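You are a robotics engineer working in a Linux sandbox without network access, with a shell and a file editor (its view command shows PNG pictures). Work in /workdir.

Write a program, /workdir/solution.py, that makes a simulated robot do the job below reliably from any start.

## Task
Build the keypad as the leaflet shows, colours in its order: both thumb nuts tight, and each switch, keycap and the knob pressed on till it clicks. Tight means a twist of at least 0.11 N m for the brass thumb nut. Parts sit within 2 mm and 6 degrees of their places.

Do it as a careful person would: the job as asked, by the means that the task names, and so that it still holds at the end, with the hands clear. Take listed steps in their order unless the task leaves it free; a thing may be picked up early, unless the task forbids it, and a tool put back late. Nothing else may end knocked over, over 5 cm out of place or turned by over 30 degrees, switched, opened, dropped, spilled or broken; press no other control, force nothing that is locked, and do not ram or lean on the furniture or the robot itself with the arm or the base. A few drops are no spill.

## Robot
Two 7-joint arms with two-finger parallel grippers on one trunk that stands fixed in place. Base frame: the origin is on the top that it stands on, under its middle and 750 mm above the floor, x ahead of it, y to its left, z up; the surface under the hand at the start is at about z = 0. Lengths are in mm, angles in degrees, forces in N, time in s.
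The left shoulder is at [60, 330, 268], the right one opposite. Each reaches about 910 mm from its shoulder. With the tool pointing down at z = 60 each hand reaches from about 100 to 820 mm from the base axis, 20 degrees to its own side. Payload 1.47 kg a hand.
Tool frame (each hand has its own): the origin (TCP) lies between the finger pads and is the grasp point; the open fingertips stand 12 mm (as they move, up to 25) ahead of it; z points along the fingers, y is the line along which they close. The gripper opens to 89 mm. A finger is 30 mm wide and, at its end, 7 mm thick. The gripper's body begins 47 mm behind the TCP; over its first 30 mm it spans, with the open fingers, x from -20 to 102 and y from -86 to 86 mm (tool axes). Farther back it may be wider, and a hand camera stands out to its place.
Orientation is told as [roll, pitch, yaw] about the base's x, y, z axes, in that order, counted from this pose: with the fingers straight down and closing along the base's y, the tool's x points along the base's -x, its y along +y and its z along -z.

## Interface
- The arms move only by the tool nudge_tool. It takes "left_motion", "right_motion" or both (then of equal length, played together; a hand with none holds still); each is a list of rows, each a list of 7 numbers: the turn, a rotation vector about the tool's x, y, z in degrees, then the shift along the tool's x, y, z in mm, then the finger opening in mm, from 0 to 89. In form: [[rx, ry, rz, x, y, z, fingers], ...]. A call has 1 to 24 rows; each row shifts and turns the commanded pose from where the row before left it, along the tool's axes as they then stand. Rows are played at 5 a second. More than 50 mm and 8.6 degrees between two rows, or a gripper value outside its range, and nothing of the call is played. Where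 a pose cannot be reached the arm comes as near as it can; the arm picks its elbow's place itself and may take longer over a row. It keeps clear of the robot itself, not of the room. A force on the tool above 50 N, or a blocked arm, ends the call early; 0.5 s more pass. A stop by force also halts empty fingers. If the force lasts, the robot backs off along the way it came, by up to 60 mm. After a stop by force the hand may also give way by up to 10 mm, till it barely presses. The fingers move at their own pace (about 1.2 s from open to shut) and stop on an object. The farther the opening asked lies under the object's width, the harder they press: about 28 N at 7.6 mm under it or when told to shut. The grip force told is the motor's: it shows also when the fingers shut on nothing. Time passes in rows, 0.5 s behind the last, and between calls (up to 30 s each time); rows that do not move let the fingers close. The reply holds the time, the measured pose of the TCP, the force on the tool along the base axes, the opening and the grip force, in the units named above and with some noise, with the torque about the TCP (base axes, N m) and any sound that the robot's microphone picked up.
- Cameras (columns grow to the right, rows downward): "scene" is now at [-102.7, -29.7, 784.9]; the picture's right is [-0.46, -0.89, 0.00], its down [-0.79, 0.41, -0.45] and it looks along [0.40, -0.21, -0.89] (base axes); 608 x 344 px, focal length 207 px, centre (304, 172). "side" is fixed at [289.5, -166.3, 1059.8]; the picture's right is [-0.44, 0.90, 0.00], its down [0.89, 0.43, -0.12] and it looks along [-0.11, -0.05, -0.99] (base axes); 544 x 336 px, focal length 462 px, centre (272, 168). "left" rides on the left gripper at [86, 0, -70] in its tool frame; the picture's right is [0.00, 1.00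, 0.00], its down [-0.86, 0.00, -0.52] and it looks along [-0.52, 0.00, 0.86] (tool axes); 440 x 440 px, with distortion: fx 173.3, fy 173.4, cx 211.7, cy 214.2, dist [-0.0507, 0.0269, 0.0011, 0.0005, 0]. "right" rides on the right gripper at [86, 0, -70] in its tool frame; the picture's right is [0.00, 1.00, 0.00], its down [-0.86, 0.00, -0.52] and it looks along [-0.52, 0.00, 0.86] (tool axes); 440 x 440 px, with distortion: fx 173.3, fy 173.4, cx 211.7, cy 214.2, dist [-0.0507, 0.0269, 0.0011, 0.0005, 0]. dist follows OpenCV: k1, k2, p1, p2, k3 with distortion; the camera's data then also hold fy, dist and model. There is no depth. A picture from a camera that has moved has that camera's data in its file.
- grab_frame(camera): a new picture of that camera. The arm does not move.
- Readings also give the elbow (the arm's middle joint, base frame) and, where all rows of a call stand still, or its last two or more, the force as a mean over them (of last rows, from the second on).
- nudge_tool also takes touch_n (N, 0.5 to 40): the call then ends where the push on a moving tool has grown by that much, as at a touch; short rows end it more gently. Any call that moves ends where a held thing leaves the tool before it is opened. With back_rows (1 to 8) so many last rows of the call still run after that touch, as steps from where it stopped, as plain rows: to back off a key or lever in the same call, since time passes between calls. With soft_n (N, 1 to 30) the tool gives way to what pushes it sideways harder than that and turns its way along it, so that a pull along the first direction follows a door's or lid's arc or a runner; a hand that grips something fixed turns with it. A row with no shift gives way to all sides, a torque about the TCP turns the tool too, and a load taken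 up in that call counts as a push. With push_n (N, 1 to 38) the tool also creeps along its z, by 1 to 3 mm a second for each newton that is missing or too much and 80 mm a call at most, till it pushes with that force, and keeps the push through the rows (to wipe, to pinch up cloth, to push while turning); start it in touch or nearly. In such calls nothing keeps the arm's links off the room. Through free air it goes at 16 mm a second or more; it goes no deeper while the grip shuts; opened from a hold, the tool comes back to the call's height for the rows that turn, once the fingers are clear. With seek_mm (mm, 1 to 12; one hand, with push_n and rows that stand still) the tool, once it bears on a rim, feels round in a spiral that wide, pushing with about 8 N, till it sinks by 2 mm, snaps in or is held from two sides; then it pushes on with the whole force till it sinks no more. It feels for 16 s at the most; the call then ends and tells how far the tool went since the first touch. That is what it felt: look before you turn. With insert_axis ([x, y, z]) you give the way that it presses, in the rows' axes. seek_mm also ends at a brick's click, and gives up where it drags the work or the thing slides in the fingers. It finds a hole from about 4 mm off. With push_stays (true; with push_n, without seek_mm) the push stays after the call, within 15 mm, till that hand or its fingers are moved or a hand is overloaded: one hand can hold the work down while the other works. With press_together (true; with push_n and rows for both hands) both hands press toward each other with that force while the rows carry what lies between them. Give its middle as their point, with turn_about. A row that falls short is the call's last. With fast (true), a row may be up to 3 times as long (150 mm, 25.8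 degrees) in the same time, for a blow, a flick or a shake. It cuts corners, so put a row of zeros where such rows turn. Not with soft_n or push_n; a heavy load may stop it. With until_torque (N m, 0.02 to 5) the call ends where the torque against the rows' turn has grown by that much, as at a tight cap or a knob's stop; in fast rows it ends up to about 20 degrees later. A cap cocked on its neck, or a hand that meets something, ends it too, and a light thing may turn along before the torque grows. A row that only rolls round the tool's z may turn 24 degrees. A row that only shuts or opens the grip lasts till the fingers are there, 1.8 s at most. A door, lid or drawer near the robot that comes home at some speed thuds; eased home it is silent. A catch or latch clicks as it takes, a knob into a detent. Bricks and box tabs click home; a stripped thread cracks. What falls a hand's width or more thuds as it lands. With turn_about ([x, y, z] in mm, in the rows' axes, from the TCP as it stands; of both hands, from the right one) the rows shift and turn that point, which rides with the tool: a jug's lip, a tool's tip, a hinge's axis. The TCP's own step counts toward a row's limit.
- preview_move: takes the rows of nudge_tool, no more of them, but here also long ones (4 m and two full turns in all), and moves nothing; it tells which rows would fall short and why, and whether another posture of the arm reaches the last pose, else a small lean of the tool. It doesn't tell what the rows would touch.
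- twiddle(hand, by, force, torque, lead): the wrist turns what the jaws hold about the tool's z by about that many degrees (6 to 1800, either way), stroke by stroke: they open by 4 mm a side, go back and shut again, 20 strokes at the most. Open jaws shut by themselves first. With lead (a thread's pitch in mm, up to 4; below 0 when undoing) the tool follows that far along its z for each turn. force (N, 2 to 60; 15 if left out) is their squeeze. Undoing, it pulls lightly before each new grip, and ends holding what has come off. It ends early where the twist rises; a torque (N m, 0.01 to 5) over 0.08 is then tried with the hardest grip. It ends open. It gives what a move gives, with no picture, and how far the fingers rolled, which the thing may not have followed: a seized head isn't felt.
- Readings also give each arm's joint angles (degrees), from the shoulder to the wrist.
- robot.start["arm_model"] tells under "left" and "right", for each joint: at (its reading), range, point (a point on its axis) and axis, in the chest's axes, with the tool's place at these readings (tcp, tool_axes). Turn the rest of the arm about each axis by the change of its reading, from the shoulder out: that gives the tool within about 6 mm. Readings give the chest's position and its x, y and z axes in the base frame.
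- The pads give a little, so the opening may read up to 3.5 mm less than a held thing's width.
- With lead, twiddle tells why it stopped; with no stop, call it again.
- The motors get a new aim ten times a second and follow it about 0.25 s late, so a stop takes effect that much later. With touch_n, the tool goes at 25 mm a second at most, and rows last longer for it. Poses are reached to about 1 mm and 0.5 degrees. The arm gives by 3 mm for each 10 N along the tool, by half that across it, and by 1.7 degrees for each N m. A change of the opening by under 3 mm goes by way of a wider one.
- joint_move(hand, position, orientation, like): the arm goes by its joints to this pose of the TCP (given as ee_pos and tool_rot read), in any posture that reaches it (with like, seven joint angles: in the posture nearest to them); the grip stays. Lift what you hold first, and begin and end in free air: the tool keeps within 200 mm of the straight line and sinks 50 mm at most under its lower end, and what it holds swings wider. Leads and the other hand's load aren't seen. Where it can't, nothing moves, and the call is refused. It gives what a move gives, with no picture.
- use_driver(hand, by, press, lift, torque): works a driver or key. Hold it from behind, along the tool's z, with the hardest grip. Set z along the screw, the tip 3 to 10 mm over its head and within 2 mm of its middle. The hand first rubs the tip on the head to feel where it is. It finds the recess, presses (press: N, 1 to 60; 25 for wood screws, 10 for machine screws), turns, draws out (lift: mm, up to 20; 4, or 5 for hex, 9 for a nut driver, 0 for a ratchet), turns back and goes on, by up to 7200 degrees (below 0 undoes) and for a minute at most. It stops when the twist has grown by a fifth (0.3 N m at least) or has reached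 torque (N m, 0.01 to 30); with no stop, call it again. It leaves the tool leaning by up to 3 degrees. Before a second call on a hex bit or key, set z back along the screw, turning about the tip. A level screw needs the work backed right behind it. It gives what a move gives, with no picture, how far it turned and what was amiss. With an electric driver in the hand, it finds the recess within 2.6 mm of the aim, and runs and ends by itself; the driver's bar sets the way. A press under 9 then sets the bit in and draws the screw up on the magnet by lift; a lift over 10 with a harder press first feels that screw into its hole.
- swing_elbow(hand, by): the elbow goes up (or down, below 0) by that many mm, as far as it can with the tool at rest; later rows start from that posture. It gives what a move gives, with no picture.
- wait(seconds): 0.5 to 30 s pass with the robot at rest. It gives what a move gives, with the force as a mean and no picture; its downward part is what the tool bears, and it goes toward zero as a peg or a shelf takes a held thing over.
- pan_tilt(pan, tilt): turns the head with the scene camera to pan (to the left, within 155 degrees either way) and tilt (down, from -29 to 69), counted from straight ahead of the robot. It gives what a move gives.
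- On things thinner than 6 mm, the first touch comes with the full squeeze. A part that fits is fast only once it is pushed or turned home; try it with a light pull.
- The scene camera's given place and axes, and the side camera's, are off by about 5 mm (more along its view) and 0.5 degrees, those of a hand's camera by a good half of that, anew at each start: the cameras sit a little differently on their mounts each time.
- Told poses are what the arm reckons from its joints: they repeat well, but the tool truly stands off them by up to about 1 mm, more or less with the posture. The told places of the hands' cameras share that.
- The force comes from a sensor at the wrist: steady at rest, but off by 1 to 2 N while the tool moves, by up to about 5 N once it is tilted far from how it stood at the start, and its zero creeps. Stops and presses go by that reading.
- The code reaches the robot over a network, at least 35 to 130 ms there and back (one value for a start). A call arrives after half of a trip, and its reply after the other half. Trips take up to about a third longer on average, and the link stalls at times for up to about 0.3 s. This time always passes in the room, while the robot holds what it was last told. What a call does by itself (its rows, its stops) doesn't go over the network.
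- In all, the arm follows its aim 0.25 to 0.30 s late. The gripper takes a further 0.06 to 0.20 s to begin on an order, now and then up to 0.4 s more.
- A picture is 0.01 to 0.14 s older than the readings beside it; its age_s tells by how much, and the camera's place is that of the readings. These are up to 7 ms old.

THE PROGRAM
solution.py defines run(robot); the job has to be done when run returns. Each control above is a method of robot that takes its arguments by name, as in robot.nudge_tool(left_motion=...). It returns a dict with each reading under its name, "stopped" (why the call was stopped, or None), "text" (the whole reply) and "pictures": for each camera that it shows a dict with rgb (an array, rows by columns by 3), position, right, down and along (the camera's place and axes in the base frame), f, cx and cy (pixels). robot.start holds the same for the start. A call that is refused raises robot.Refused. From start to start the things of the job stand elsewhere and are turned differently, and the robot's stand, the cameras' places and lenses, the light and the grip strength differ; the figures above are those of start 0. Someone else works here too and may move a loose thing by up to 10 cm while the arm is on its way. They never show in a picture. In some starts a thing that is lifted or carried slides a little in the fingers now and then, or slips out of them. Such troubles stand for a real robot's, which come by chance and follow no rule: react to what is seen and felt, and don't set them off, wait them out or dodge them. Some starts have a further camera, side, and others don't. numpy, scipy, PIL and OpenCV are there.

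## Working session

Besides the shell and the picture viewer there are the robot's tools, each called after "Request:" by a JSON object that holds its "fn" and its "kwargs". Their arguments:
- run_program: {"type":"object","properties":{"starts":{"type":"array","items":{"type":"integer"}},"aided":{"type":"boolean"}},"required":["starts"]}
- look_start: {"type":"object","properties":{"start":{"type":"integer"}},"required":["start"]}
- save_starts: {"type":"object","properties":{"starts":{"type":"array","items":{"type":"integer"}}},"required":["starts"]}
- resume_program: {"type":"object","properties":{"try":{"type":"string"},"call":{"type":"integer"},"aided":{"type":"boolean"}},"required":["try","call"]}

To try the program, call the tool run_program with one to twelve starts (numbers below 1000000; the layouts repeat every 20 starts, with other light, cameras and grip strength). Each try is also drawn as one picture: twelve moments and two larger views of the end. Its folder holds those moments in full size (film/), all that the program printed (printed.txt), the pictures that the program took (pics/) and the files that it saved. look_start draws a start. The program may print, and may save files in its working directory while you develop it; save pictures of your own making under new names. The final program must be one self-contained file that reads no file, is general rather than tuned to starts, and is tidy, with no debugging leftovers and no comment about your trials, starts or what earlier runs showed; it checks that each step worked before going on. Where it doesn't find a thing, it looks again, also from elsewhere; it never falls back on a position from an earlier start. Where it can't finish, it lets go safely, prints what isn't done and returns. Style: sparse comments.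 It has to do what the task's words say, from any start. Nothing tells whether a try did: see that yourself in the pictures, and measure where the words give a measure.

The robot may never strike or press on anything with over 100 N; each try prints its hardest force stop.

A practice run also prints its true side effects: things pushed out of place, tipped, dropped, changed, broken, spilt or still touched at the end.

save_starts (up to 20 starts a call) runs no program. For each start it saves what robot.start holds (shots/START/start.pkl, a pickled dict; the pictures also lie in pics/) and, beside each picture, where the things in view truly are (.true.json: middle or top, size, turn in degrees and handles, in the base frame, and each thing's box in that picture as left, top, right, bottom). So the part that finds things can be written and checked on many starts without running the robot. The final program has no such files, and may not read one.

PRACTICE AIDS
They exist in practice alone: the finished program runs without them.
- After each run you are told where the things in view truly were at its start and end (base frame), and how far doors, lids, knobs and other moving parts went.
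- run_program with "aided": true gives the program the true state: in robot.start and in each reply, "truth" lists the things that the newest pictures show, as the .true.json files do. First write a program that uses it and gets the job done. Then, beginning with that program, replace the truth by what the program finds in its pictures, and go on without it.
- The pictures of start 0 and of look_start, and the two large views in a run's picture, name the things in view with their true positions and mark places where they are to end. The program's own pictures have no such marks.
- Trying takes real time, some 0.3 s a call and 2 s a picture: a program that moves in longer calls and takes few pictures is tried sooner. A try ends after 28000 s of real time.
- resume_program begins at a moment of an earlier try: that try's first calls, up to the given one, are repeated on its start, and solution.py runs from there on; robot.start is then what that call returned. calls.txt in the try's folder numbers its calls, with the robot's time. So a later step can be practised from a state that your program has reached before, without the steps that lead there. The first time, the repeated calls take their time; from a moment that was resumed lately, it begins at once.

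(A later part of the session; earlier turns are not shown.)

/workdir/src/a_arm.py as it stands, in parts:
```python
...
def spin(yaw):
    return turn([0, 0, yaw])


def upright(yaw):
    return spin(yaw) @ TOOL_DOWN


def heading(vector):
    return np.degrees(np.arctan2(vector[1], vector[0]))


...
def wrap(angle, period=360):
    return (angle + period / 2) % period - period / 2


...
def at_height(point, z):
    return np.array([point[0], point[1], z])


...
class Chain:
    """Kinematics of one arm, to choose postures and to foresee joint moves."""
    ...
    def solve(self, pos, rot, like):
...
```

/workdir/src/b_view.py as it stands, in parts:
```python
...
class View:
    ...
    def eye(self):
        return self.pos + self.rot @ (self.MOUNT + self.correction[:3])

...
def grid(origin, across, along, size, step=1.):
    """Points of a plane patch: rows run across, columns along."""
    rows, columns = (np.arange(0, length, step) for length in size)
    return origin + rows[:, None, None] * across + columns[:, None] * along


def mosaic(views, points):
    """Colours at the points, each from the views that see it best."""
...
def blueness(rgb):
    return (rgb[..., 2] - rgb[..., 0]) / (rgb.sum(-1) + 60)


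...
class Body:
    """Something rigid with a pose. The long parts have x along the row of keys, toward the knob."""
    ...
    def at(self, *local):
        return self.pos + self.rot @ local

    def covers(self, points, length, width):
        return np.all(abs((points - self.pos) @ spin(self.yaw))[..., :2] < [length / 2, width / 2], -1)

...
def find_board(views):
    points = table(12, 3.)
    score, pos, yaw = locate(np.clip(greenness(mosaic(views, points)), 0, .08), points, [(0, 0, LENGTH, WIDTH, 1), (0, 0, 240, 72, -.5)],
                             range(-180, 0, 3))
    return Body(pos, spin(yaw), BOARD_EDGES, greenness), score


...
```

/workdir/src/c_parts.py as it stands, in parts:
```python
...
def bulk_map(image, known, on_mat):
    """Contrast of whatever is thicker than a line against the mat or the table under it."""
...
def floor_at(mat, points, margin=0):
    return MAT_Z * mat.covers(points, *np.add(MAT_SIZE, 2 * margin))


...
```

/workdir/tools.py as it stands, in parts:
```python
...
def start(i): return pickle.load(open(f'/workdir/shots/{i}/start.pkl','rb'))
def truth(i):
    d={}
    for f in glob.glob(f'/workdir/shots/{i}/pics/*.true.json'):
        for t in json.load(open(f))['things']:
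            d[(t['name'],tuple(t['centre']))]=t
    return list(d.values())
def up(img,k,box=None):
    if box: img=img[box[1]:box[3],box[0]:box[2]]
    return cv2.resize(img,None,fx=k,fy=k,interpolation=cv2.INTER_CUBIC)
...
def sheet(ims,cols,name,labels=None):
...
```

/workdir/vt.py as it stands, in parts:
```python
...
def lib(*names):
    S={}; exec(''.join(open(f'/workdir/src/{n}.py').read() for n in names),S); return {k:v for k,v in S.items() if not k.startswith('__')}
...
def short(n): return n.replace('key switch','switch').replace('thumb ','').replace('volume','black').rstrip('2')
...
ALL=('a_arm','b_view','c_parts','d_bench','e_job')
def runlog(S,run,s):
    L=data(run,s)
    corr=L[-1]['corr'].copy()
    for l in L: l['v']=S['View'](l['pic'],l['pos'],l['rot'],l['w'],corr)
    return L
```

```bash
cd /workdir; grep -c REFUSED runs/022_*/log.txt | tr '\n' ' '; grep -h REFUSED runs/022_start{2,4,16,19}/log.txt | cut -c1-175; cat > t14.py <<'E'
from vt import *
S=lib(*ALL); globals().update(S)
st=start(0); ch=Chain(st['arm_model']['right'],np.array(st['chest position']),np.array(st['chest axes']))
for b in (60,):
  for r in (150,170,190,205,220,235,250,280,400):
    out=[]
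    for z in (120,80,33):
        pos=at_height(ch.shoulder,z)+spin(b)@[r,0,0]; rot=upright(b-45)
        roll=wrap(b+90-heading(rot[:,1])+30)
        for like in ([b-80,15,90,145,155,-40,roll],):
            q=ch.solve(pos,rot,np.array(like,float)); out.append(None if q is None else np.int32(q.round()).tolist())
    print(b,r,*out)
E
python3 t14.py
```

```text
runs/022_start0/log.txt:1 runs/022_start11/log.txt:0 runs/022_start15/log.txt:0 runs/022_start16/log.txt:35 runs/022_start19/log.txt:21 runs/022_start2/log.txt:27 runs/022_start4/log.txt:24 runs/022_start5/log.txt:0  111 #81 REFUSED joint_move {'position': [293, -140, 82], 'orientation': [0, 0, 90], 'like': [9, 11, 34, 132, 170, -39, -40]} it found no way there; nothing moved
 148 #114 REFUSED joint_move {'position': [140, 126, 120], 'orientation': [0, 0, 90], 'like': [66, 35, 21, 88, 166, -59, 1]} it found no way there; nothing moved
 149 #115 REFUSED joint_move {'position': [140, 126, 120], 'orientation': [0, 0, 90], 'like': [66, 35, 21, 88, 166, -59, 1]} it found no way there; nothing moved
 150 #116 REFUSED joint_move {'position': [140, 126, 120], 'orientation': [0, 0, 90], 'like': [66, 35, 21, 88, 166, -59, 1]} it found no way there; nothing moved
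 150 #116 REFUSED joint_move {'position': [149, 136, 138], 'orientation': [0, 0, 83], 'like': [66, 36, 21, 84, 166, -63, 7]} it found no way there; nothing moved
 152 #117 REFUSED joint_move {'position': [140, 126, 120], 'orientation': [0, 0, 90], 'like': [66, 35, 21, 88, 166, -59, 1]} it found no way there; nothing moved
 153 #118 REFUSED joint_move {'position': [140, 126, 120], 'orientation': [0, 0, 90], 'like': [66, 35, 21, 88, 166, -59, 1]} it found no way there; nothing moved
 154 #119 REFUSED joint_move {'position': [140, 126, 120], 'orientation': [0, 0, 90], 'like': [66, 35, 21, 88, 166, -59, 1]} it found no way there; nothing moved
 154 #119 REFUSED joint_move {'position': [142, 128, 150], 'orientation': [0, 0, 88], 'like': [66, 34, 21, 85, 167, -63, 2]} it found no way there; nothing moved
 156 #120 REFUSED joint_move {'position': [140, 126, 120], 'orientation': [0, 0, 90], 'like': [66, 35, 21, 88, 166, -59, 1]} it found no way there; nothing moved
 157 #121 REFUSED joint_move {'position': [140, 126, 120], 'orientation': [0, 0, 90], 'like': [66, 35, 21, 88, 166, -59, 1]} it found no way there; nothing moved
 158 #122 REFUSED joint_move {'position': [140, 126, 120], 'orientation': [0, 0, 90], 'like': [66, 35, 21, 88, 166, -59, 1]} it found no way there; nothing moved
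 158 #122 REFUSED joint_move {'position': [140, 127, 158], 'orientation': [0, 0, 90], 'like': [67, 33, 21, 85, 167, -64, 1]} it found no way there; nothing moved
 200 #143 REFUSED joint_move {'position': [294, -22, 91], 'orientation': [0, 0, 90], 'like': [38, 24, 20, 111, 169, -47, -27]} it found no way there; nothing moved
 536 #317 REFUSED joint_move {'position': [293, -95, 95], 'orientation': [0, 0, 90], 'like': [21, 15, 28, 124, 170, -43, -34]} it found no way there; nothing moved
 919 #614 REFUSED joint_move {'position': [97, 166, 120], 'orientation': [0, 0, -120], 'like': [74, 43, 21, 76, 164, -64, -143]} it found no way there; nothing moved
 919 #614 REFUSED joint_move {'position': [141, 181, 130], 'orientation': [0, 0, -134], 'like': [71, 47, 21, 67, 163, -69, -134]} it found no way there; nothing moved
 919 #614 REFUSED joint_move {'position': [164, 189, 135], 'orientation': [0, 0, -142], 'like': [69, 50, 21, 61, 163, -72, -129]} it found no way there; nothing moved
 920 #615 REFUSED joint_move {'position': [164, 189, 135], 'orientation': [0, 0, -142], 'like': [69, 50, 21, 61, 163, -72, -129]} it found no way there; nothing moved
 922 #616 REFUSED joint_move {'position': [97, 166, 120], 'orientation': [0, 0, -120], 'like': [74, 43, 21, 76, 164, -64, -143]} it found no way there; nothing moved
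 922 #616 REFUSED joint_move {'position': [136, 179, 179], 'orientation': [0, 1, -131], 'like': [71, 44, 21, 63, 164, -75, -137]} it found no way there; nothing moved
 922 #616 REFUSED joint_move {'position': [155, 186, 209], 'orientation': [0, 1, -138], 'like': [71, 48, 22, 53, 164, -82, -134]} it found no way there; nothing moved
 922 #616 REFUSED joint_move {'position': [164, 189, 223], 'orientation': [0, 0, -141], 'like': [72, 51, 22, 45, 163, -87, -132]} it found no way there; nothing moved
 925 #619 REFUSED joint_move {'position': [97, 166, 120], 'orientation': [0, 0, -120], 'like': [74, 43, 21, 76, 164, -64, -143]} it found no way there; nothing moved
 925 #619 REFUSED joint_move {'position': [135, 178, 197], 'orientation': [0, 0, -134], 'like': [71, 44, 22, 62, 164, -77, -135]} it found no way there; nothing moved
 925 #619 REFUSED joint_move {'position': [155, 184, 235], 'orientation': [0, 0, -141], 'like': [71, 47, 22, 49, 164, -86, -132]} it found no way there; nothing moved
 925 #619 REFUSED joint_move {'position': [139, 187, 254], 'orientation': [0, 0, -144], 'like': [74, 49, 22, 42, 164, -90, -128]} it found no way there; nothing moved
 168 #120 REFUSED joint_move {'position': [140, 166, 120], 'orientation': [0, 0, 90], 'like': [69, 44, 21, 74, 164, -65, 2]} it found no way there; nothing moved
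 171 #121 REFUSED joint_move {'position': [140, 166, 120], 'orientation': [0, 0, 90], 'like': [69, 44, 21, 74, 164, -65, 2]} it found no way there; nothing moved
 172 #122 REFUSED joint_move {'position': [140, 166, 120], 'orientation': [0, 0, 90], 'like': [69, 44, 21, 74, 164, -65, 2]} it found no way there; nothing moved
 173 #123 REFUSED joint_move {'position': [140, 166, 120], 'orientation': [0, 0, 90], 'like': [69, 44, 21, 74, 164, -65, 2]} it found no way there; nothing moved
 174 #124 REFUSED joint_move {'position': [140, 166, 120], 'orientation': [0, 0, 90], 'like': [69, 44, 21, 74, 164, -65, 2]} it found no way there; nothing moved
 176 #125 REFUSED joint_move {'position': [140, 166, 120], 'orientation': [0, 0, 90], 'like': [69, 44, 21, 74, 164, -65, 2]} it found no way there; nothing moved
 177 #126 REFUSED joint_move {'position': [140, 166, 120], 'orientation': [0, 0, 90], 'like': [69, 44, 21, 74, 164, -65, 2]} it found no way there; nothing moved
 178 #127 REFUSED joint_move {'position': [140, 166, 120], 'orientation': [0, 0, 90], 'like': [69, 44, 21, 74, 164, -65, 2]} it found no way there; nothing moved
 179 #128 REFUSED joint_move {'position': [140, 166, 120], 'orientation': [0, 0, 90], 'like': [69, 44, 21, 74, 164, -65, 2]} it found no way there; nothing moved
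 181 #129 REFUSED joint_move {'position': [140, 166, 120], 'orientation': [0, 0, 90], 'like': [69, 44, 21, 74, 164, -65, 2]} it found no way there; nothing moved
 182 #130 REFUSED joint_move {'position': [140, 166, 120], 'orientation': [0, 0, 90], 'like': [69, 44, 21, 74, 164, -65, 2]} it found no way there; nothing moved
 183 #131 REFUSED joint_move {'position': [140, 166, 120], 'orientation': [0, 0, 90], 'like': [69, 44, 21, 74, 164, -65, 2]} it found no way there; nothing moved
 234 #157 REFUSED joint_move {'position': [246, -343, 101], 'orientation': [0, 0, 42], 'like': [27, -15, -27, 154, 170, -39, -33]} it found no way there; nothing moved
 234 #157 REFUSED joint_move {'position': [223, -453, 105], 'orientation': [-4, 4, 17], 'like': [-21, -10, -5, 151, 169, -40, -36]} it found no way there; nothing moved
 239 #160 REFUSED joint_move {'position': [291, -123, 91], 'orientation': [0, 0, 90], 'like': [13, 12, 33, 129, 170, -41, -37]} it found no way there; nothing moved
 363 #223 REFUSED joint_move {'position': [292, -308, 94], 'orientation': [0, 0, 90], 'like': [71, -7, -61, 145, 170, -38, -72]} it found no way there; nothing moved
 778 #481 REFUSED joint_move {'position': [230, -17, 86], 'orientation': [0, 59, -60], 'like': [138, -80, -98, 133, 143, -33, 117]} it found no way there; nothing moved
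 778 #481 REFUSED joint_move {'position': [247, -9, 98], 'orientation': [36, 8, -50], 'like': [4, -14, 65, 150, 170, -1, 135]} it found no way there; nothing moved
 841 #525 REFUSED joint_move {'position': [291, -234, 95], 'orientation': [0, 0, 90], 'like': [113, -6, -87, 142, 170, -39, -55]} it found no way there; nothing moved
 882 #552 REFUSED joint_move {'position': [290, -390, 94], 'orientation': [0, 0, -90], 'like': [58, -7, -68, 144, 170, -39, 88]} it found no way there; nothing moved
 952 #608 REFUSED joint_move {'position': [291, -174, 91], 'orientation': [0, 0, 90], 'like': [-14, 8, 52, 136, 170, -39, -44]} it found no way there; nothing moved
 956 #611 REFUSED joint_move {'position': [290, -244, 91], 'orientation': [0, 0, 90], 'like': [110, -6, -85, 143, 170, -38, -57]} it found no way there; nothing moved
1080 #704 REFUSED joint_move {'position': [291, -234, 91], 'orientation': [0, 0, 90], 'like': [118, -6, -91, 142, 170, -38, -55]} it found no way there; nothing moved
1121 #735 REFUSED joint_move {'position': [290, -249, 91], 'orientation': [0, 0, 90], 'like': [106, -6, -82, 143, 170, -38, -58]} it found no way there; nothing moved
  77 #54 REFUSED joint_move {'position': [191, 3, 255], 'orientation': [36, 0, 124], 'like': [57, 4, 1, 108, 14, 100, 113]} it found no way there; nothing moved
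 700 #483 REFUSED joint_move {'position': [66, 197, 120], 'orientation': [0, 0, -150], 'like': [80, 50, 21, 63, 163, -70, -110]} it found no way there; nothing moved
 700 #483 REFUSED joint_move {'position': [126, 197, 130], 'orientation': [0, 0, -150], 'like': [74, 51, 21, 60, 163, -72, -118]} it found no way there; nothing moved
 700 #483 REFUSED joint_move {'position': [156, 196, 135], 'orientation': [0, 0, -150], 'like': [71, 53, 21, 56, 163, -74, -121]} it found no way there; nothing moved
 701 #484 REFUSED joint_move {'position': [156, 196, 135], 'orientation': [0, 0, -150], 'like': [71, 53, 21, 56, 163, -74, -121]} it found no way there; nothing moved
 702 #485 REFUSED joint_move {'position': [118, 197, 179], 'orientation': [0, 0, -149], 'like': [75, 50, 21, 54, 163, -78, -118]} it found no way there; nothing moved
 702 #485 REFUSED joint_move {'position': [144, 197, 208], 'orientation': [0, 0, -149], 'like': [74, 52, 22, 46, 163, -85, -122]} it found no way there; nothing moved
 702 #485 REFUSED joint_move {'position': [157, 196, 223], 'orientation': [0, 0, -149], 'like': [74, 54, 22, 38, 162, -89, -124]} it found no way there; nothing moved
 705 #488 REFUSED joint_move {'position': [118, 195, 194], 'orientation': [0, 1, -149], 'like': [75, 48, 21, 54, 163, -80, -118]} it found no way there; nothing moved
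 705 #488 REFUSED joint_move {'position': [144, 193, 231], 'orientation': [0, 1, -149], 'like': [74, 51, 22, 43, 163, -88, -122]} it found no way there; nothing moved
 705 #488 REFUSED joint_move {'position': [108, 193, 249], 'orientation': [0, 1, -149], 'like': [78, 50, 22, 42, 163, -90, -118]} it found no way there; nothing moved
 705 #488 REFUSED joint_move {'position': [97, 166, 120], 'orientation': [0, 0, -120], 'like': [74, 43, 21, 76, 164, -64, -143]} it found no way there; nothing moved
 705 #488 REFUSED joint_move {'position': [134, 179, 194], 'orientation': [0, 1, -134], 'like': [72, 44, 21, 62, 164, -76, -135]} it found no way there; nothing moved
 705 #488 REFUSED joint_move {'position': [152, 185, 231], 'orientation': [0, 1, -141], 'like': [72, 47, 22, 49, 164, -85, -131]} it found no way there; nothing moved
 705 #488 REFUSED joint_move {'position': [136, 189, 249], 'orientation': [0, 1, -145], 'like': [75, 49, 22, 43, 163, -90, -126]} it found no way there; nothing moved
 708 #491 REFUSED joint_move {'position': [97, 166, 120], 'orientation': [0, 0, -120], 'like': [74, 43, 21, 76, 164, -64, -143]} it found no way there; nothing moved
 708 #491 REFUSED joint_move {'position': [133, 178, 199], 'orientation': [0, 1, -134], 'like': [72, 43, 21, 62, 164, -77, -135]} it found no way there; nothing moved
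 708 #491 REFUSED joint_move {'position': [152, 184, 238], 'orientation': [0, 1, -141], 'like': [72, 47, 22, 50, 164, -85, -131]} it found no way there; nothing moved
 708 #491 REFUSED joint_move {'position': [136, 187, 257], 'orientation': [-1, 1, -145], 'like': [74, 48, 22, 43, 163, -90, -126]} it found no way there; nothing moved
 710 #494 REFUSED joint_move {'position': [97, 166, 120], 'orientation': [0, 0, -120], 'like': [74, 43, 21, 76, 164, -64, -143]} it found no way there; nothing moved
 710 #494 REFUSED joint_move {'position': [133, 176, 205], 'orientation': [0, 1, -136], 'like': [71, 43, 22, 62, 165, -78, -133]} it found no way there; nothing moved
 710 #494 REFUSED joint_move {'position': [151, 181, 248], 'orientation': [-1, 0, -143], 'like': [71, 46, 23, 48, 164, -87, -129]} it found no way there; nothing moved
 710 #494 REFUSED joint_move {'position': [110, 183, 269], 'orientation': [-1, 0, -147], 'like': [77, 46, 20, 45, 166, -90, -122]} it found no way there; nothing moved
 719 #498 REFUSED joint_move {'position': [140, 126, 120], 'orientation': [0, 0, 90], 'like': [67, 35, 21, 88, 166, -59, 1]} it found no way there; nothing moved
 719 #498 REFUSED joint_move {'position': [162, 160, 130], 'orientation': [0, 0, 76], 'like': [66, 43, 21, 74, 164, -66, 13]} it found no way there; nothing moved
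 720 #499 REFUSED joint_move {'position': [162, 160, 130], 'orientation': [0, 0, 76], 'like': [66, 43, 21, 74, 164, -66, 13]} it found no way there; nothing moved
 721 #500 REFUSED joint_move {'position': [162, 160, 130], 'orientation': [0, 0, 76], 'like': [66, 43, 21, 74, 164, -66, 13]} it found no way there; nothing moved
 723 #501 REFUSED joint_move {'position': [140, 126, 120], 'orientation': [0, 0, 90], 'like': [67, 35, 21, 88, 166, -59, 1]} it found no way there; nothing moved
 724 #502 REFUSED joint_move {'position': [140, 126, 120], 'orientation': [0, 0, 90], 'like': [67, 35, 21, 88, 166, -59, 1]} it found no way there; nothing moved
 725 #503 REFUSED joint_move {'position': [140, 126, 120], 'orientation': [0, 0, 90], 'like': [67, 35, 21, 88, 166, -59, 1]} it found no way there; nothing moved
 725 #503 REFUSED joint_move {'position': [144, 131, 150], 'orientation': [0, 0, 88], 'like': [66, 34, 21, 85, 167, -63, 2]} it found no way there; nothing moved
 727 #504 REFUSED joint_move {'position': [140, 126, 120], 'orientation': [0, 0, 90], 'like': [67, 35, 21, 88, 166, -59, 1]} it found no way there; nothing moved
 728 #505 REFUSED joint_move {'position': [140, 126, 120], 'orientation': [0, 0, 90], 'like': [67, 35, 21, 88, 166, -59, 1]} it found no way there; nothing moved
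 729 #506 REFUSED joint_move {'position': [140, 126, 120], 'orientation': [0, 0, 90], 'like': [67, 35, 21, 88, 166, -59, 1]} it found no way there; nothing moved
 730 #507 REFUSED joint_move {'position': [140, 126, 120], 'orientation': [0, 0, 90], 'like': [67, 35, 21, 88, 166, -59, 1]} it found no way there; nothing moved
 188 #141 REFUSED joint_move {'position': [140, 166, 120], 'orientation': [0, 0, 90], 'like': [69, 44, 21, 74, 164, -65, 2]} it found no way there; nothing moved
 190 #142 REFUSED joint_move {'position': [140, 166, 120], 'orientation': [0, 0, 90], 'like': [69, 44, 21, 74, 164, -65, 2]} it found no way there; nothing moved
 191 #143 REFUSED joint_move {'position': [140, 166, 120], 'orientation': [0, 0, 90], 'like': [69, 44, 21, 74, 164, -65, 2]} it found no way there; nothing moved
 192 #144 REFUSED joint_move {'position': [140, 166, 120], 'orientation': [0, 0, 90], 'like': [69, 44, 21, 74, 164, -65, 2]} it found no way there; nothing moved
 193 #145 REFUSED joint_move {'position': [140, 166, 120], 'orientation': [0, 0, 90], 'like': [69, 44, 21, 74, 164, -65, 2]} it found no way there; nothing moved
 194 #146 REFUSED joint_move {'position': [140, 166, 120], 'orientation': [0, 0, 90], 'like': [69, 44, 21, 74, 164, -65, 2]} it found no way there; nothing moved
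 195 #147 REFUSED joint_move {'position': [140, 166, 120], 'orientation': [0, 0, 90], 'like': [69, 44, 21, 74, 164, -65, 2]} it found no way there; nothing moved
 196 #148 REFUSED joint_move {'position': [140, 166, 120], 'orientation': [0, 0, 90], 'like': [69, 44, 21, 74, 164, -65, 2]} it found no way there; nothing moved
 198 #149 REFUSED joint_move {'position': [140, 166, 120], 'orientation': [0, 0, 90], 'like': [69, 44, 21, 74, 164, -65, 2]} it found no way there; nothing moved
 200 #150 REFUSED joint_move {'position': [140, 166, 120], 'orientation': [0, 0, 90], 'like': [69, 44, 21, 74, 164, -65, 2]} it found no way there; nothing moved
 201 #151 REFUSED joint_move {'position': [140, 166, 120], 'orientation': [0, 0, 90], 'like': [69, 44, 21, 74, 164, -65, 2]} it found no way there; nothing moved
 202 #152 REFUSED joint_move {'position': [140, 166, 120], 'orientation': [0, 0, 90], 'like': [69, 44, 21, 74, 164, -65, 2]} it found no way there; nothing moved
 483 #301 REFUSED joint_move {'position': [293, -296, 94], 'orientation': [0, 0, -90], 'like': [79, -7, -66, 145, 170, -38, 110]} it found no way there; nothing moved
 587 #382 REFUSED joint_move {'position': [293, -213, 94], 'orientation': [0, 0, 90], 'like': [-46, 6, 77, 140, 170, -39, -52]} it found no way there; nothing moved
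 594 #386 REFUSED joint_move {'position': [293, -213, 94], 'orientation': [0, 0, 90], 'like': [-46, 6, 77, 140, 170, -39, -52]} it found no way there; nothing moved
 629 #415 REFUSED joint_move {'position': [293, -233, 94], 'orientation': [0, 0, 90], 'like': [118, -6, -91, 141, 170, -39, -55]} it found no way there; nothing moved
 670 #442 REFUSED joint_move {'position': [260, -580, 92], 'orientation': [0, 1, 30], 'like': [-71, 13, 24, 127, 170, -42, -70]} it found no way there; nothing moved
 670 #442 REFUSED joint_move {'position': [244, -572, 101], 'orientation': [-16, 1, 5], 'like': [-41, -1, 3, 142, 157, -31, -24]} it found no way there; nothing moved
 708 #459 REFUSED joint_move {'position': [293, -252, 94], 'orientation': [0, 0, 90], 'like': [104, -6, -81, 143, 170, -39, -59]} it found no way there; nothing moved
 748 #488 REFUSED joint_move {'position': [293, -297, 91], 'orientation': [0, 0, -90], 'like': [81, -7, -69, 145, 170, -38, 110]} it found no way there; nothing moved
 796 #525 REFUSED joint_move {'position': [293, -176, 91], 'orientation': [0, 0, 90], 'like': [-14, 8, 52, 136, 170, -40, -45]} it found no way there; nothing moved
60 150 [-44, 48, 132, 164, 140, -59, 107] [-49, 35, 129, 166, 141, -45, 101] [-48, 16, 123, 166, 148, -26, 90]
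60 170 [-45, 41, 129, 160, 142, -55, 101] [-48, 29, 125, 162, 144, -42, 95] [-41, 12, 112, 161, 154, -26, 81]
60 190 [-45, 35, 125, 156, 144, -53, 95] [-45, 24, 120, 157, 147, -40, 89] [-25, 10, 94, 157, 156, -26, 76]
60 205 [-44, 31, 122, 152, 146, -51, 91] [-41, 21, 114, 154, 150, -39, 84] [-14, 12, 84, 154, 153, -27, 79]
60 220 [-42, 27, 118, 149, 148, -49, 87] [-36, 17, 107, 150, 153, -38, 79] [-7, 14, 77, 152, 150, -28, 82]
60 235 [-39, 24, 113, 146, 150, -48, 82] [-28, 15, 98, 147, 155, -38, 75] [-1, 16, 72, 149, 147, -30, 84]
60 250 [-34, 21, 107, 142, 153, -47, 78] [-19, 15, 89, 144, 155, -39, 75] [3, 19, 68, 146, 145, -31, 86]
60 280 [-19, 18, 91, 136, 155, -47, 74] [-6, 20, 77, 138, 150, -41, 79] [9, 23, 62, 140, 142, -34, 87]
60 400 [15, 36, 64, 109, 142, -59, 80] [19, 38, 58, 111, 139, -54, 82] [24, 41, 51, 113, 137, -48, 84]
```

```bash
cd /workdir; cat > t15.py <<'E'
from vt import *
S=lib(*ALL); globals().update(S)
L=runlog(S,22,2); mat=Body([250.9,-185,6],spin(-90))
ims=[]
for l in [l for l in L if 555<l['clock']<580 and l['tag'].endswith('inspect')]:
    P=grid(np.array([145.,-195,11]),*np.eye(3)[:2],(180,180),1.)
    im=mosaic([l['v']],P); known=cv2.erode(np.uint8(im.sum(-1)>0),np.ones((5,5)))>0
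    known&=~Body([293,-185,23],spin(-90)).covers(P,226,66)
    b=bulk_map(im,known,floor_at(mat,P)>0)
    ims+=[up(im[::-1,::-1].copy(),2),up(b[::-1,::-1].copy()*800,2)]
sheet(ims,4,'a')
E
python3 t15.py
```

```text
(no output)
```

View /workdir/tmp/a.png

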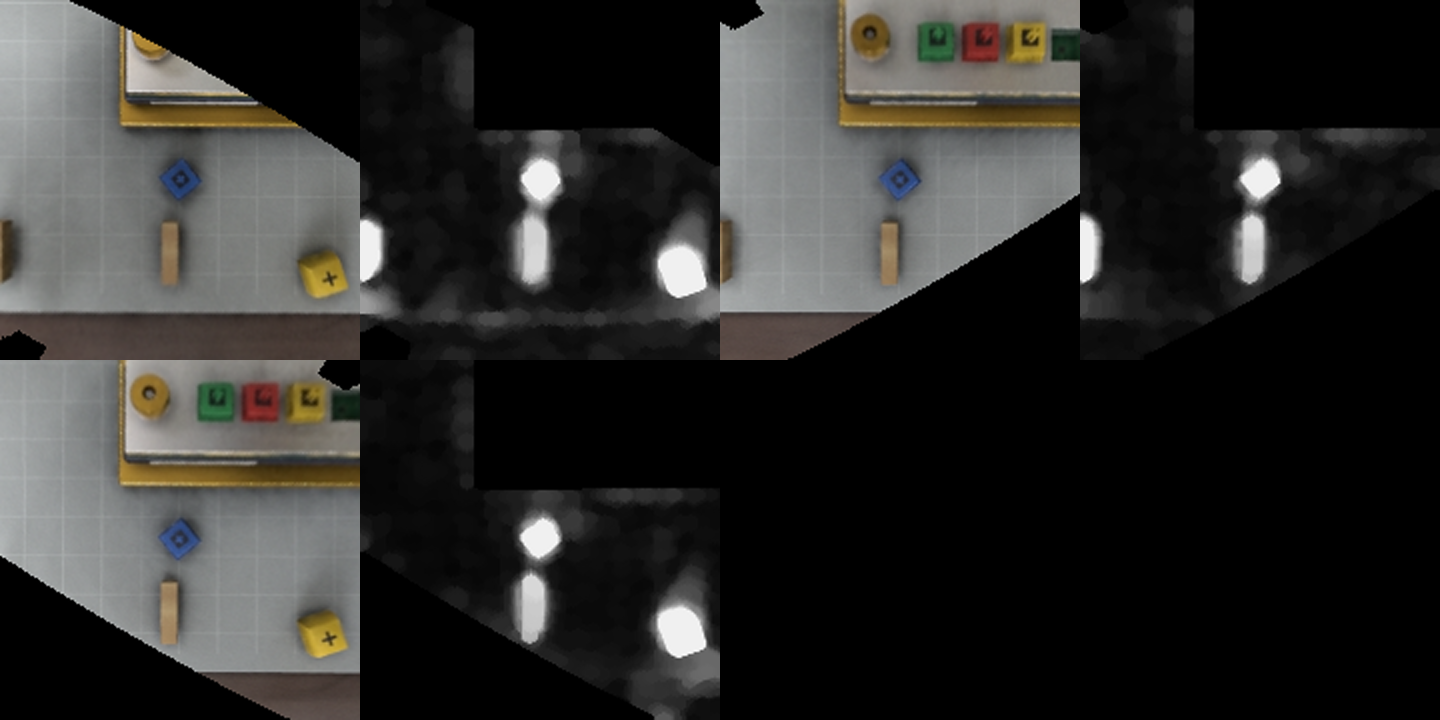

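```bash
cd /workdir; cat > t16.py <<'E'
from vt import *
S=lib(*ALL); globals().update(S)
L=runlog(S,22,2)
V=[l['v'] for l in L if l['clock']<60]
ims=[]
near=[l for l in L if l['tag'].endswith('explore') and l['pos'][2]<150]
for l in near: ims.append(up(l['pic']['rgb'][60:330,:],1.5))
sheet(ims,2,'a')
case=Body([293.1,-185,0],spin(-90))
for z in (6,10,14,18,22):
    out=[]
    for l in near+[l for l in L if 555<l['clock']<580 and l['tag'].endswith('inspect')]:
        P=grid(case.at(-90,-45,z),case.rot[:,0],case.rot[:,1],(30,25),.25); im=mosaic([l['v']],P).mean(0)
        y=-blueness(im); i=np.where(y>.12)[0]; out.append((round(l['v'].eye[0]),round(45-i[0]*.25,1) if len(i) else None))
    print(z,out)
E
python3 t16.py
```

```text
6 [(294, np.float64(33.5)), (380, np.float64(37.0)), (295, np.float64(34.0)), (221, np.float64(30.8)), (234, np.float64(31.5)), (236, np.float64(31.2)), (237, np.float64(31.2))]
10 [(294, np.float64(32.8)), (380, np.float64(34.0)), (295, np.float64(33.0)), (221, np.float64(31.8)), (234, np.float64(32.0)), (236, np.float64(32.0)), (237, np.float64(31.8))]
14 [(294, np.float64(31.8)), (380, np.float64(31.2)), (295, np.float64(32.2)), (221, np.float64(32.8)), (234, np.float64(32.8)), (236, np.float64(32.5)), (237, np.float64(32.5))]
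18 [(294, np.float64(31.0)), (380, np.float64(28.2)), (295, np.float64(31.2)), (221, np.float64(33.8)), (234, np.float64(33.5)), (236, np.float64(33.2)), (237, np.float64(33.2))]
22 [(294, np.float64(30.0)), (380, np.float64(25.2)), (295, np.float64(30.5)), (221, np.float64(34.8)), (234, np.float64(34.2)), (236, np.float64(34.0)), (237, np.float64(33.8))]
```

View /workdir/tmp/a.png

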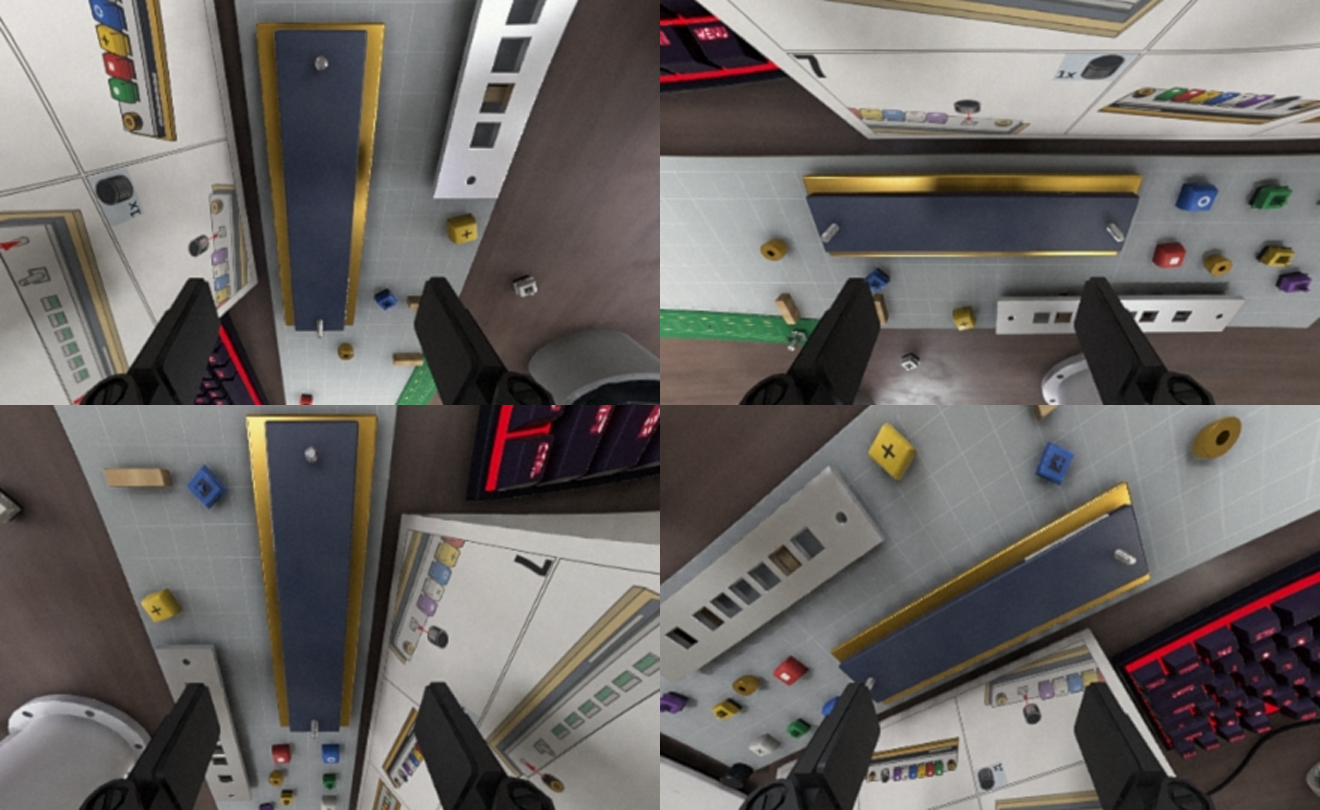

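```bash
cd /workdir; cat > t17.py <<'E'
from vt import *
S=lib(*ALL); globals().update(S)
L=runlog(S,22,15)
print([t for l in L for t in l['truth'] if t['name']=='circuit board'][0])
print([t for l in L for t in l['truth'] if 'keyb' in t['name']][:1])
V=[l['v'] for l in L if l['pos'][2]>200][:4]; print([v.pos for v in V])
b,sc=find_board(V); print(b.pos,b.yaw,sc)
M=[l for l in L if l['tag'].endswith('measure')]
for l in M[:6]: print(l['pos'],l['clock'])
ims=[up(l['pic']['rgb'][:330],1.5) for l in M[:3]]
P=grid(np.array([170,-40,12.]),*np.eye(3)[:2],(260,300),.5)
ims.append(mosaic(V,P)[::-1,::-1])
sheet(ims,2,'a')
E
python3 t17.py; grep measure runs/022_start15/log.txt | head -4 | cut -c1-150
```

```text
{'name': 'circuit board', 'centre': [317.0, 122.0, 23.0], 'size': [210.0, 42.0, 21.0], 'yaw': -175.0, 'tilt': 4, 'foot_top_z': [6.0, 40.0]}
[]
[array([ 186.7, -545.4,  260. ]), array([ 230. , -506.2,  259.5]), array([ 285.4, -394.7,  259.7]), array([ 272.9, -254. ,  259.6])]
[ 343. -341.   12.] -129.0 0.0024667548
[231.5  42.6  89.8] 47.1
[306.7  86.5  90.2] 48.4
[198.5 -14.2  89.7] 50.0
[189.8 171.1  90. ] 62.3
[266.7 216.6  89.9] 63.6
[113.  123.8  90.3] 65.4
  50 #36 measure 0.64 [272.76 116.84  19.5 ] -174.79 20.05 0.33 ([317.0, 122.0, 23.0], -175.0, 4)
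  65 #51 measure 0.57 [268.51 121.08 -14.62] 177.49 12.13 0.19 ([317.0, 122.0, 23.0], -175.0, 4)
  86 #68 measure 0.51 [274.84 117.72  12.16] -175.11 4.02 0.35 ([317.0, 122.0, 23.0], -175.0, 4)
 102 #83 measure 0.46 [268.77 119.26  33.88] -177.45 36.78 0.24 ([317.0, 122.0, 23.0], -175.0, 4)
```

View /workdir/tmp/a.png

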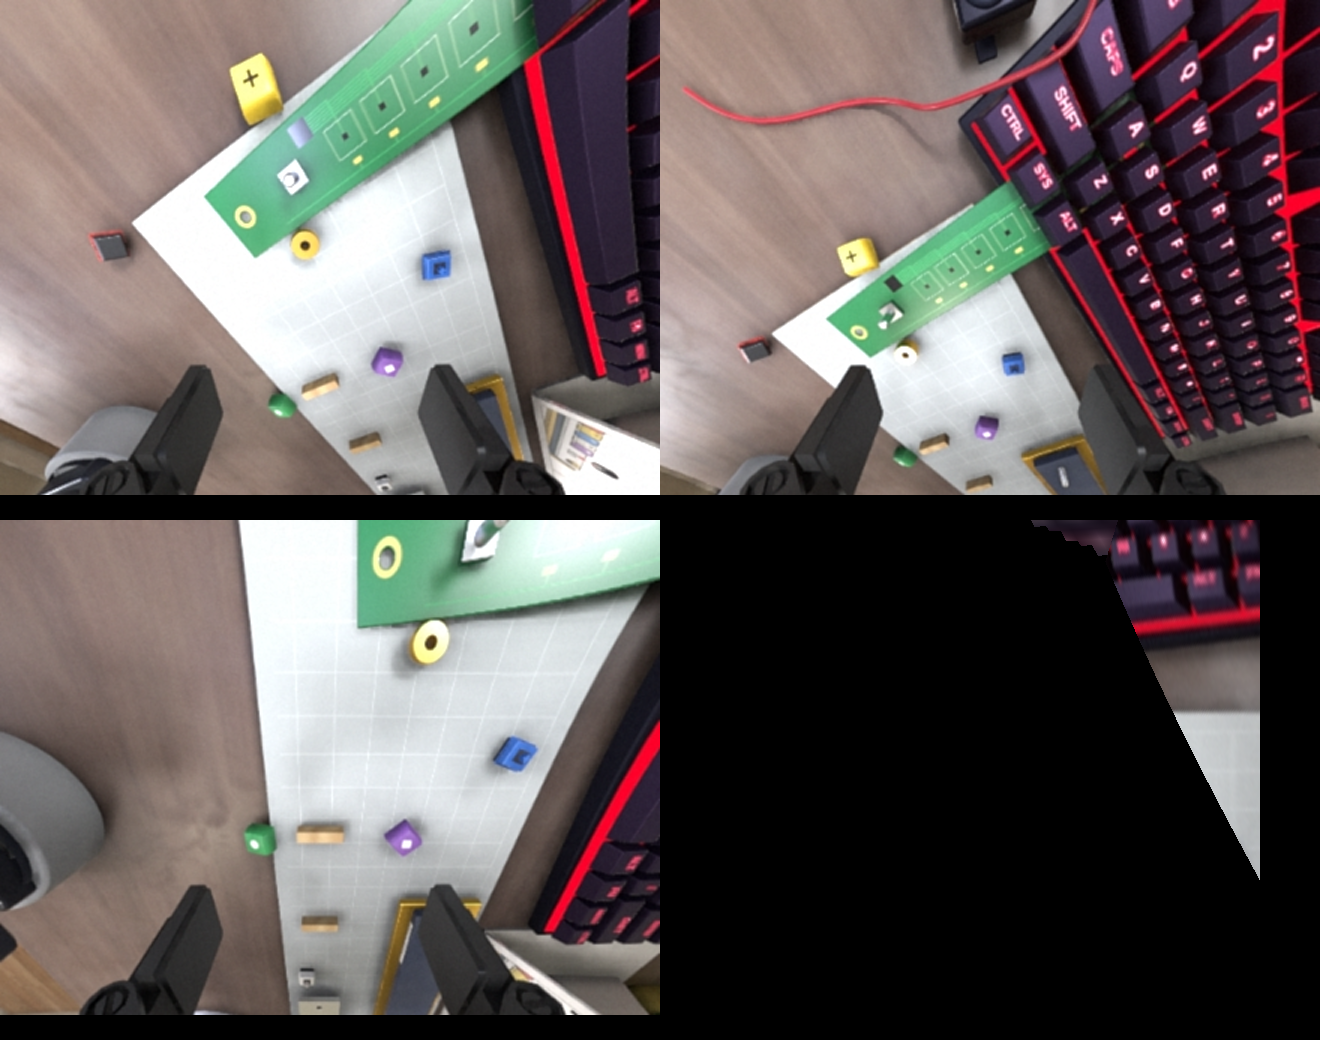

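```bash
cd /workdir; grep -rh -o "stopped[^\"]*left the tool[^\"]*" runs/*/printed.txt runs/*/log.txt | sort | uniq -c | head -3; python3 - <<'E'
from vt import *
for i in range(20):
    T=truth(i); P=[t for t in T if t['name']=='switch plate']
    if not P: print(i,'no plate'); continue
    yp=P[0]['centre'][1]
    print(i,yp,[(short(t['name'])[:8],int(t['centre'][0]),int(t['centre'][1]-yp-125)) for t in T if t['size'][0]<50 and not(172<t['centre'][0]<330 and abs(t['centre'][1]-yp-125)<324)])
S=lib(*ALL); globals().update(S)
ims=[]
for run,s in ((22,2),(22,4)):
    L=runlog(S,run,s); V=[l['v'] for l in L if l['pos'][2]>200][:7]
    ims.append(mosaic(V,grid(np.array([0,-850,6.]),*np.eye(3)[:2],(560,1250),1.))[::-1,::-1])
sheet(ims,1,'a')
E
```

```text
      1 stopped in row 1 (right hand): the held thing left the tool; the commanded pose is now the measured one
      1 stopped in row 3 (right hand): the held thing left the tool; the commanded pose is now the measured one ['stopped in row 3 (right hand): the held thing left the tool; the commanded pose is now the measured one']
0 -410.0 []
1 -410.0 [('yellow k', 288, 327)]
2 -310.0 [('white sw', 110, 71)]
3 -310.0 [('blue swi', 280, 348)]
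4 -410.0 [('brass nu', 157, 284), ('blue swi', 266, 350)]
5 -410.0 [('brass nu', 249, 342)]
6 -510.0 [('green ke', 205, 326), ('white sw', 148, 273), ('purple k', 252, 339)]
7 -410.0 [('brass nu', 313, 336)]
8 -510.0 [('brass nu', 157, 166)]
9 -410.0 [('brass nu', 180, 326), ('blue swi', 273, 340)]
10 -410.0 []
11 -410.0 [('yellow k', 161, 318), ('blue swi', 325, 325)]
12 -410.0 []
13 -310.0 [('green ke', 167, 280), ('red swit', 168, 318)]
14 -410.0 [('brass nu', 156, 281), ('purple k', 204, 325)]
15 -310.0 [('green ke', 159, 165), ('red swit', 145, 328), ('yellow k', 263, 340)]
16 -310.0 [('yellow k', 156, 68), ('purple k', 283, 324)]
17 -460.0 [('white sw', 217, 328)]
18 -410.0 [('green ke', 160, 303)]
19 -410.0 [('brass nu', 319, 324), ('green ke', 243, 327)]
```

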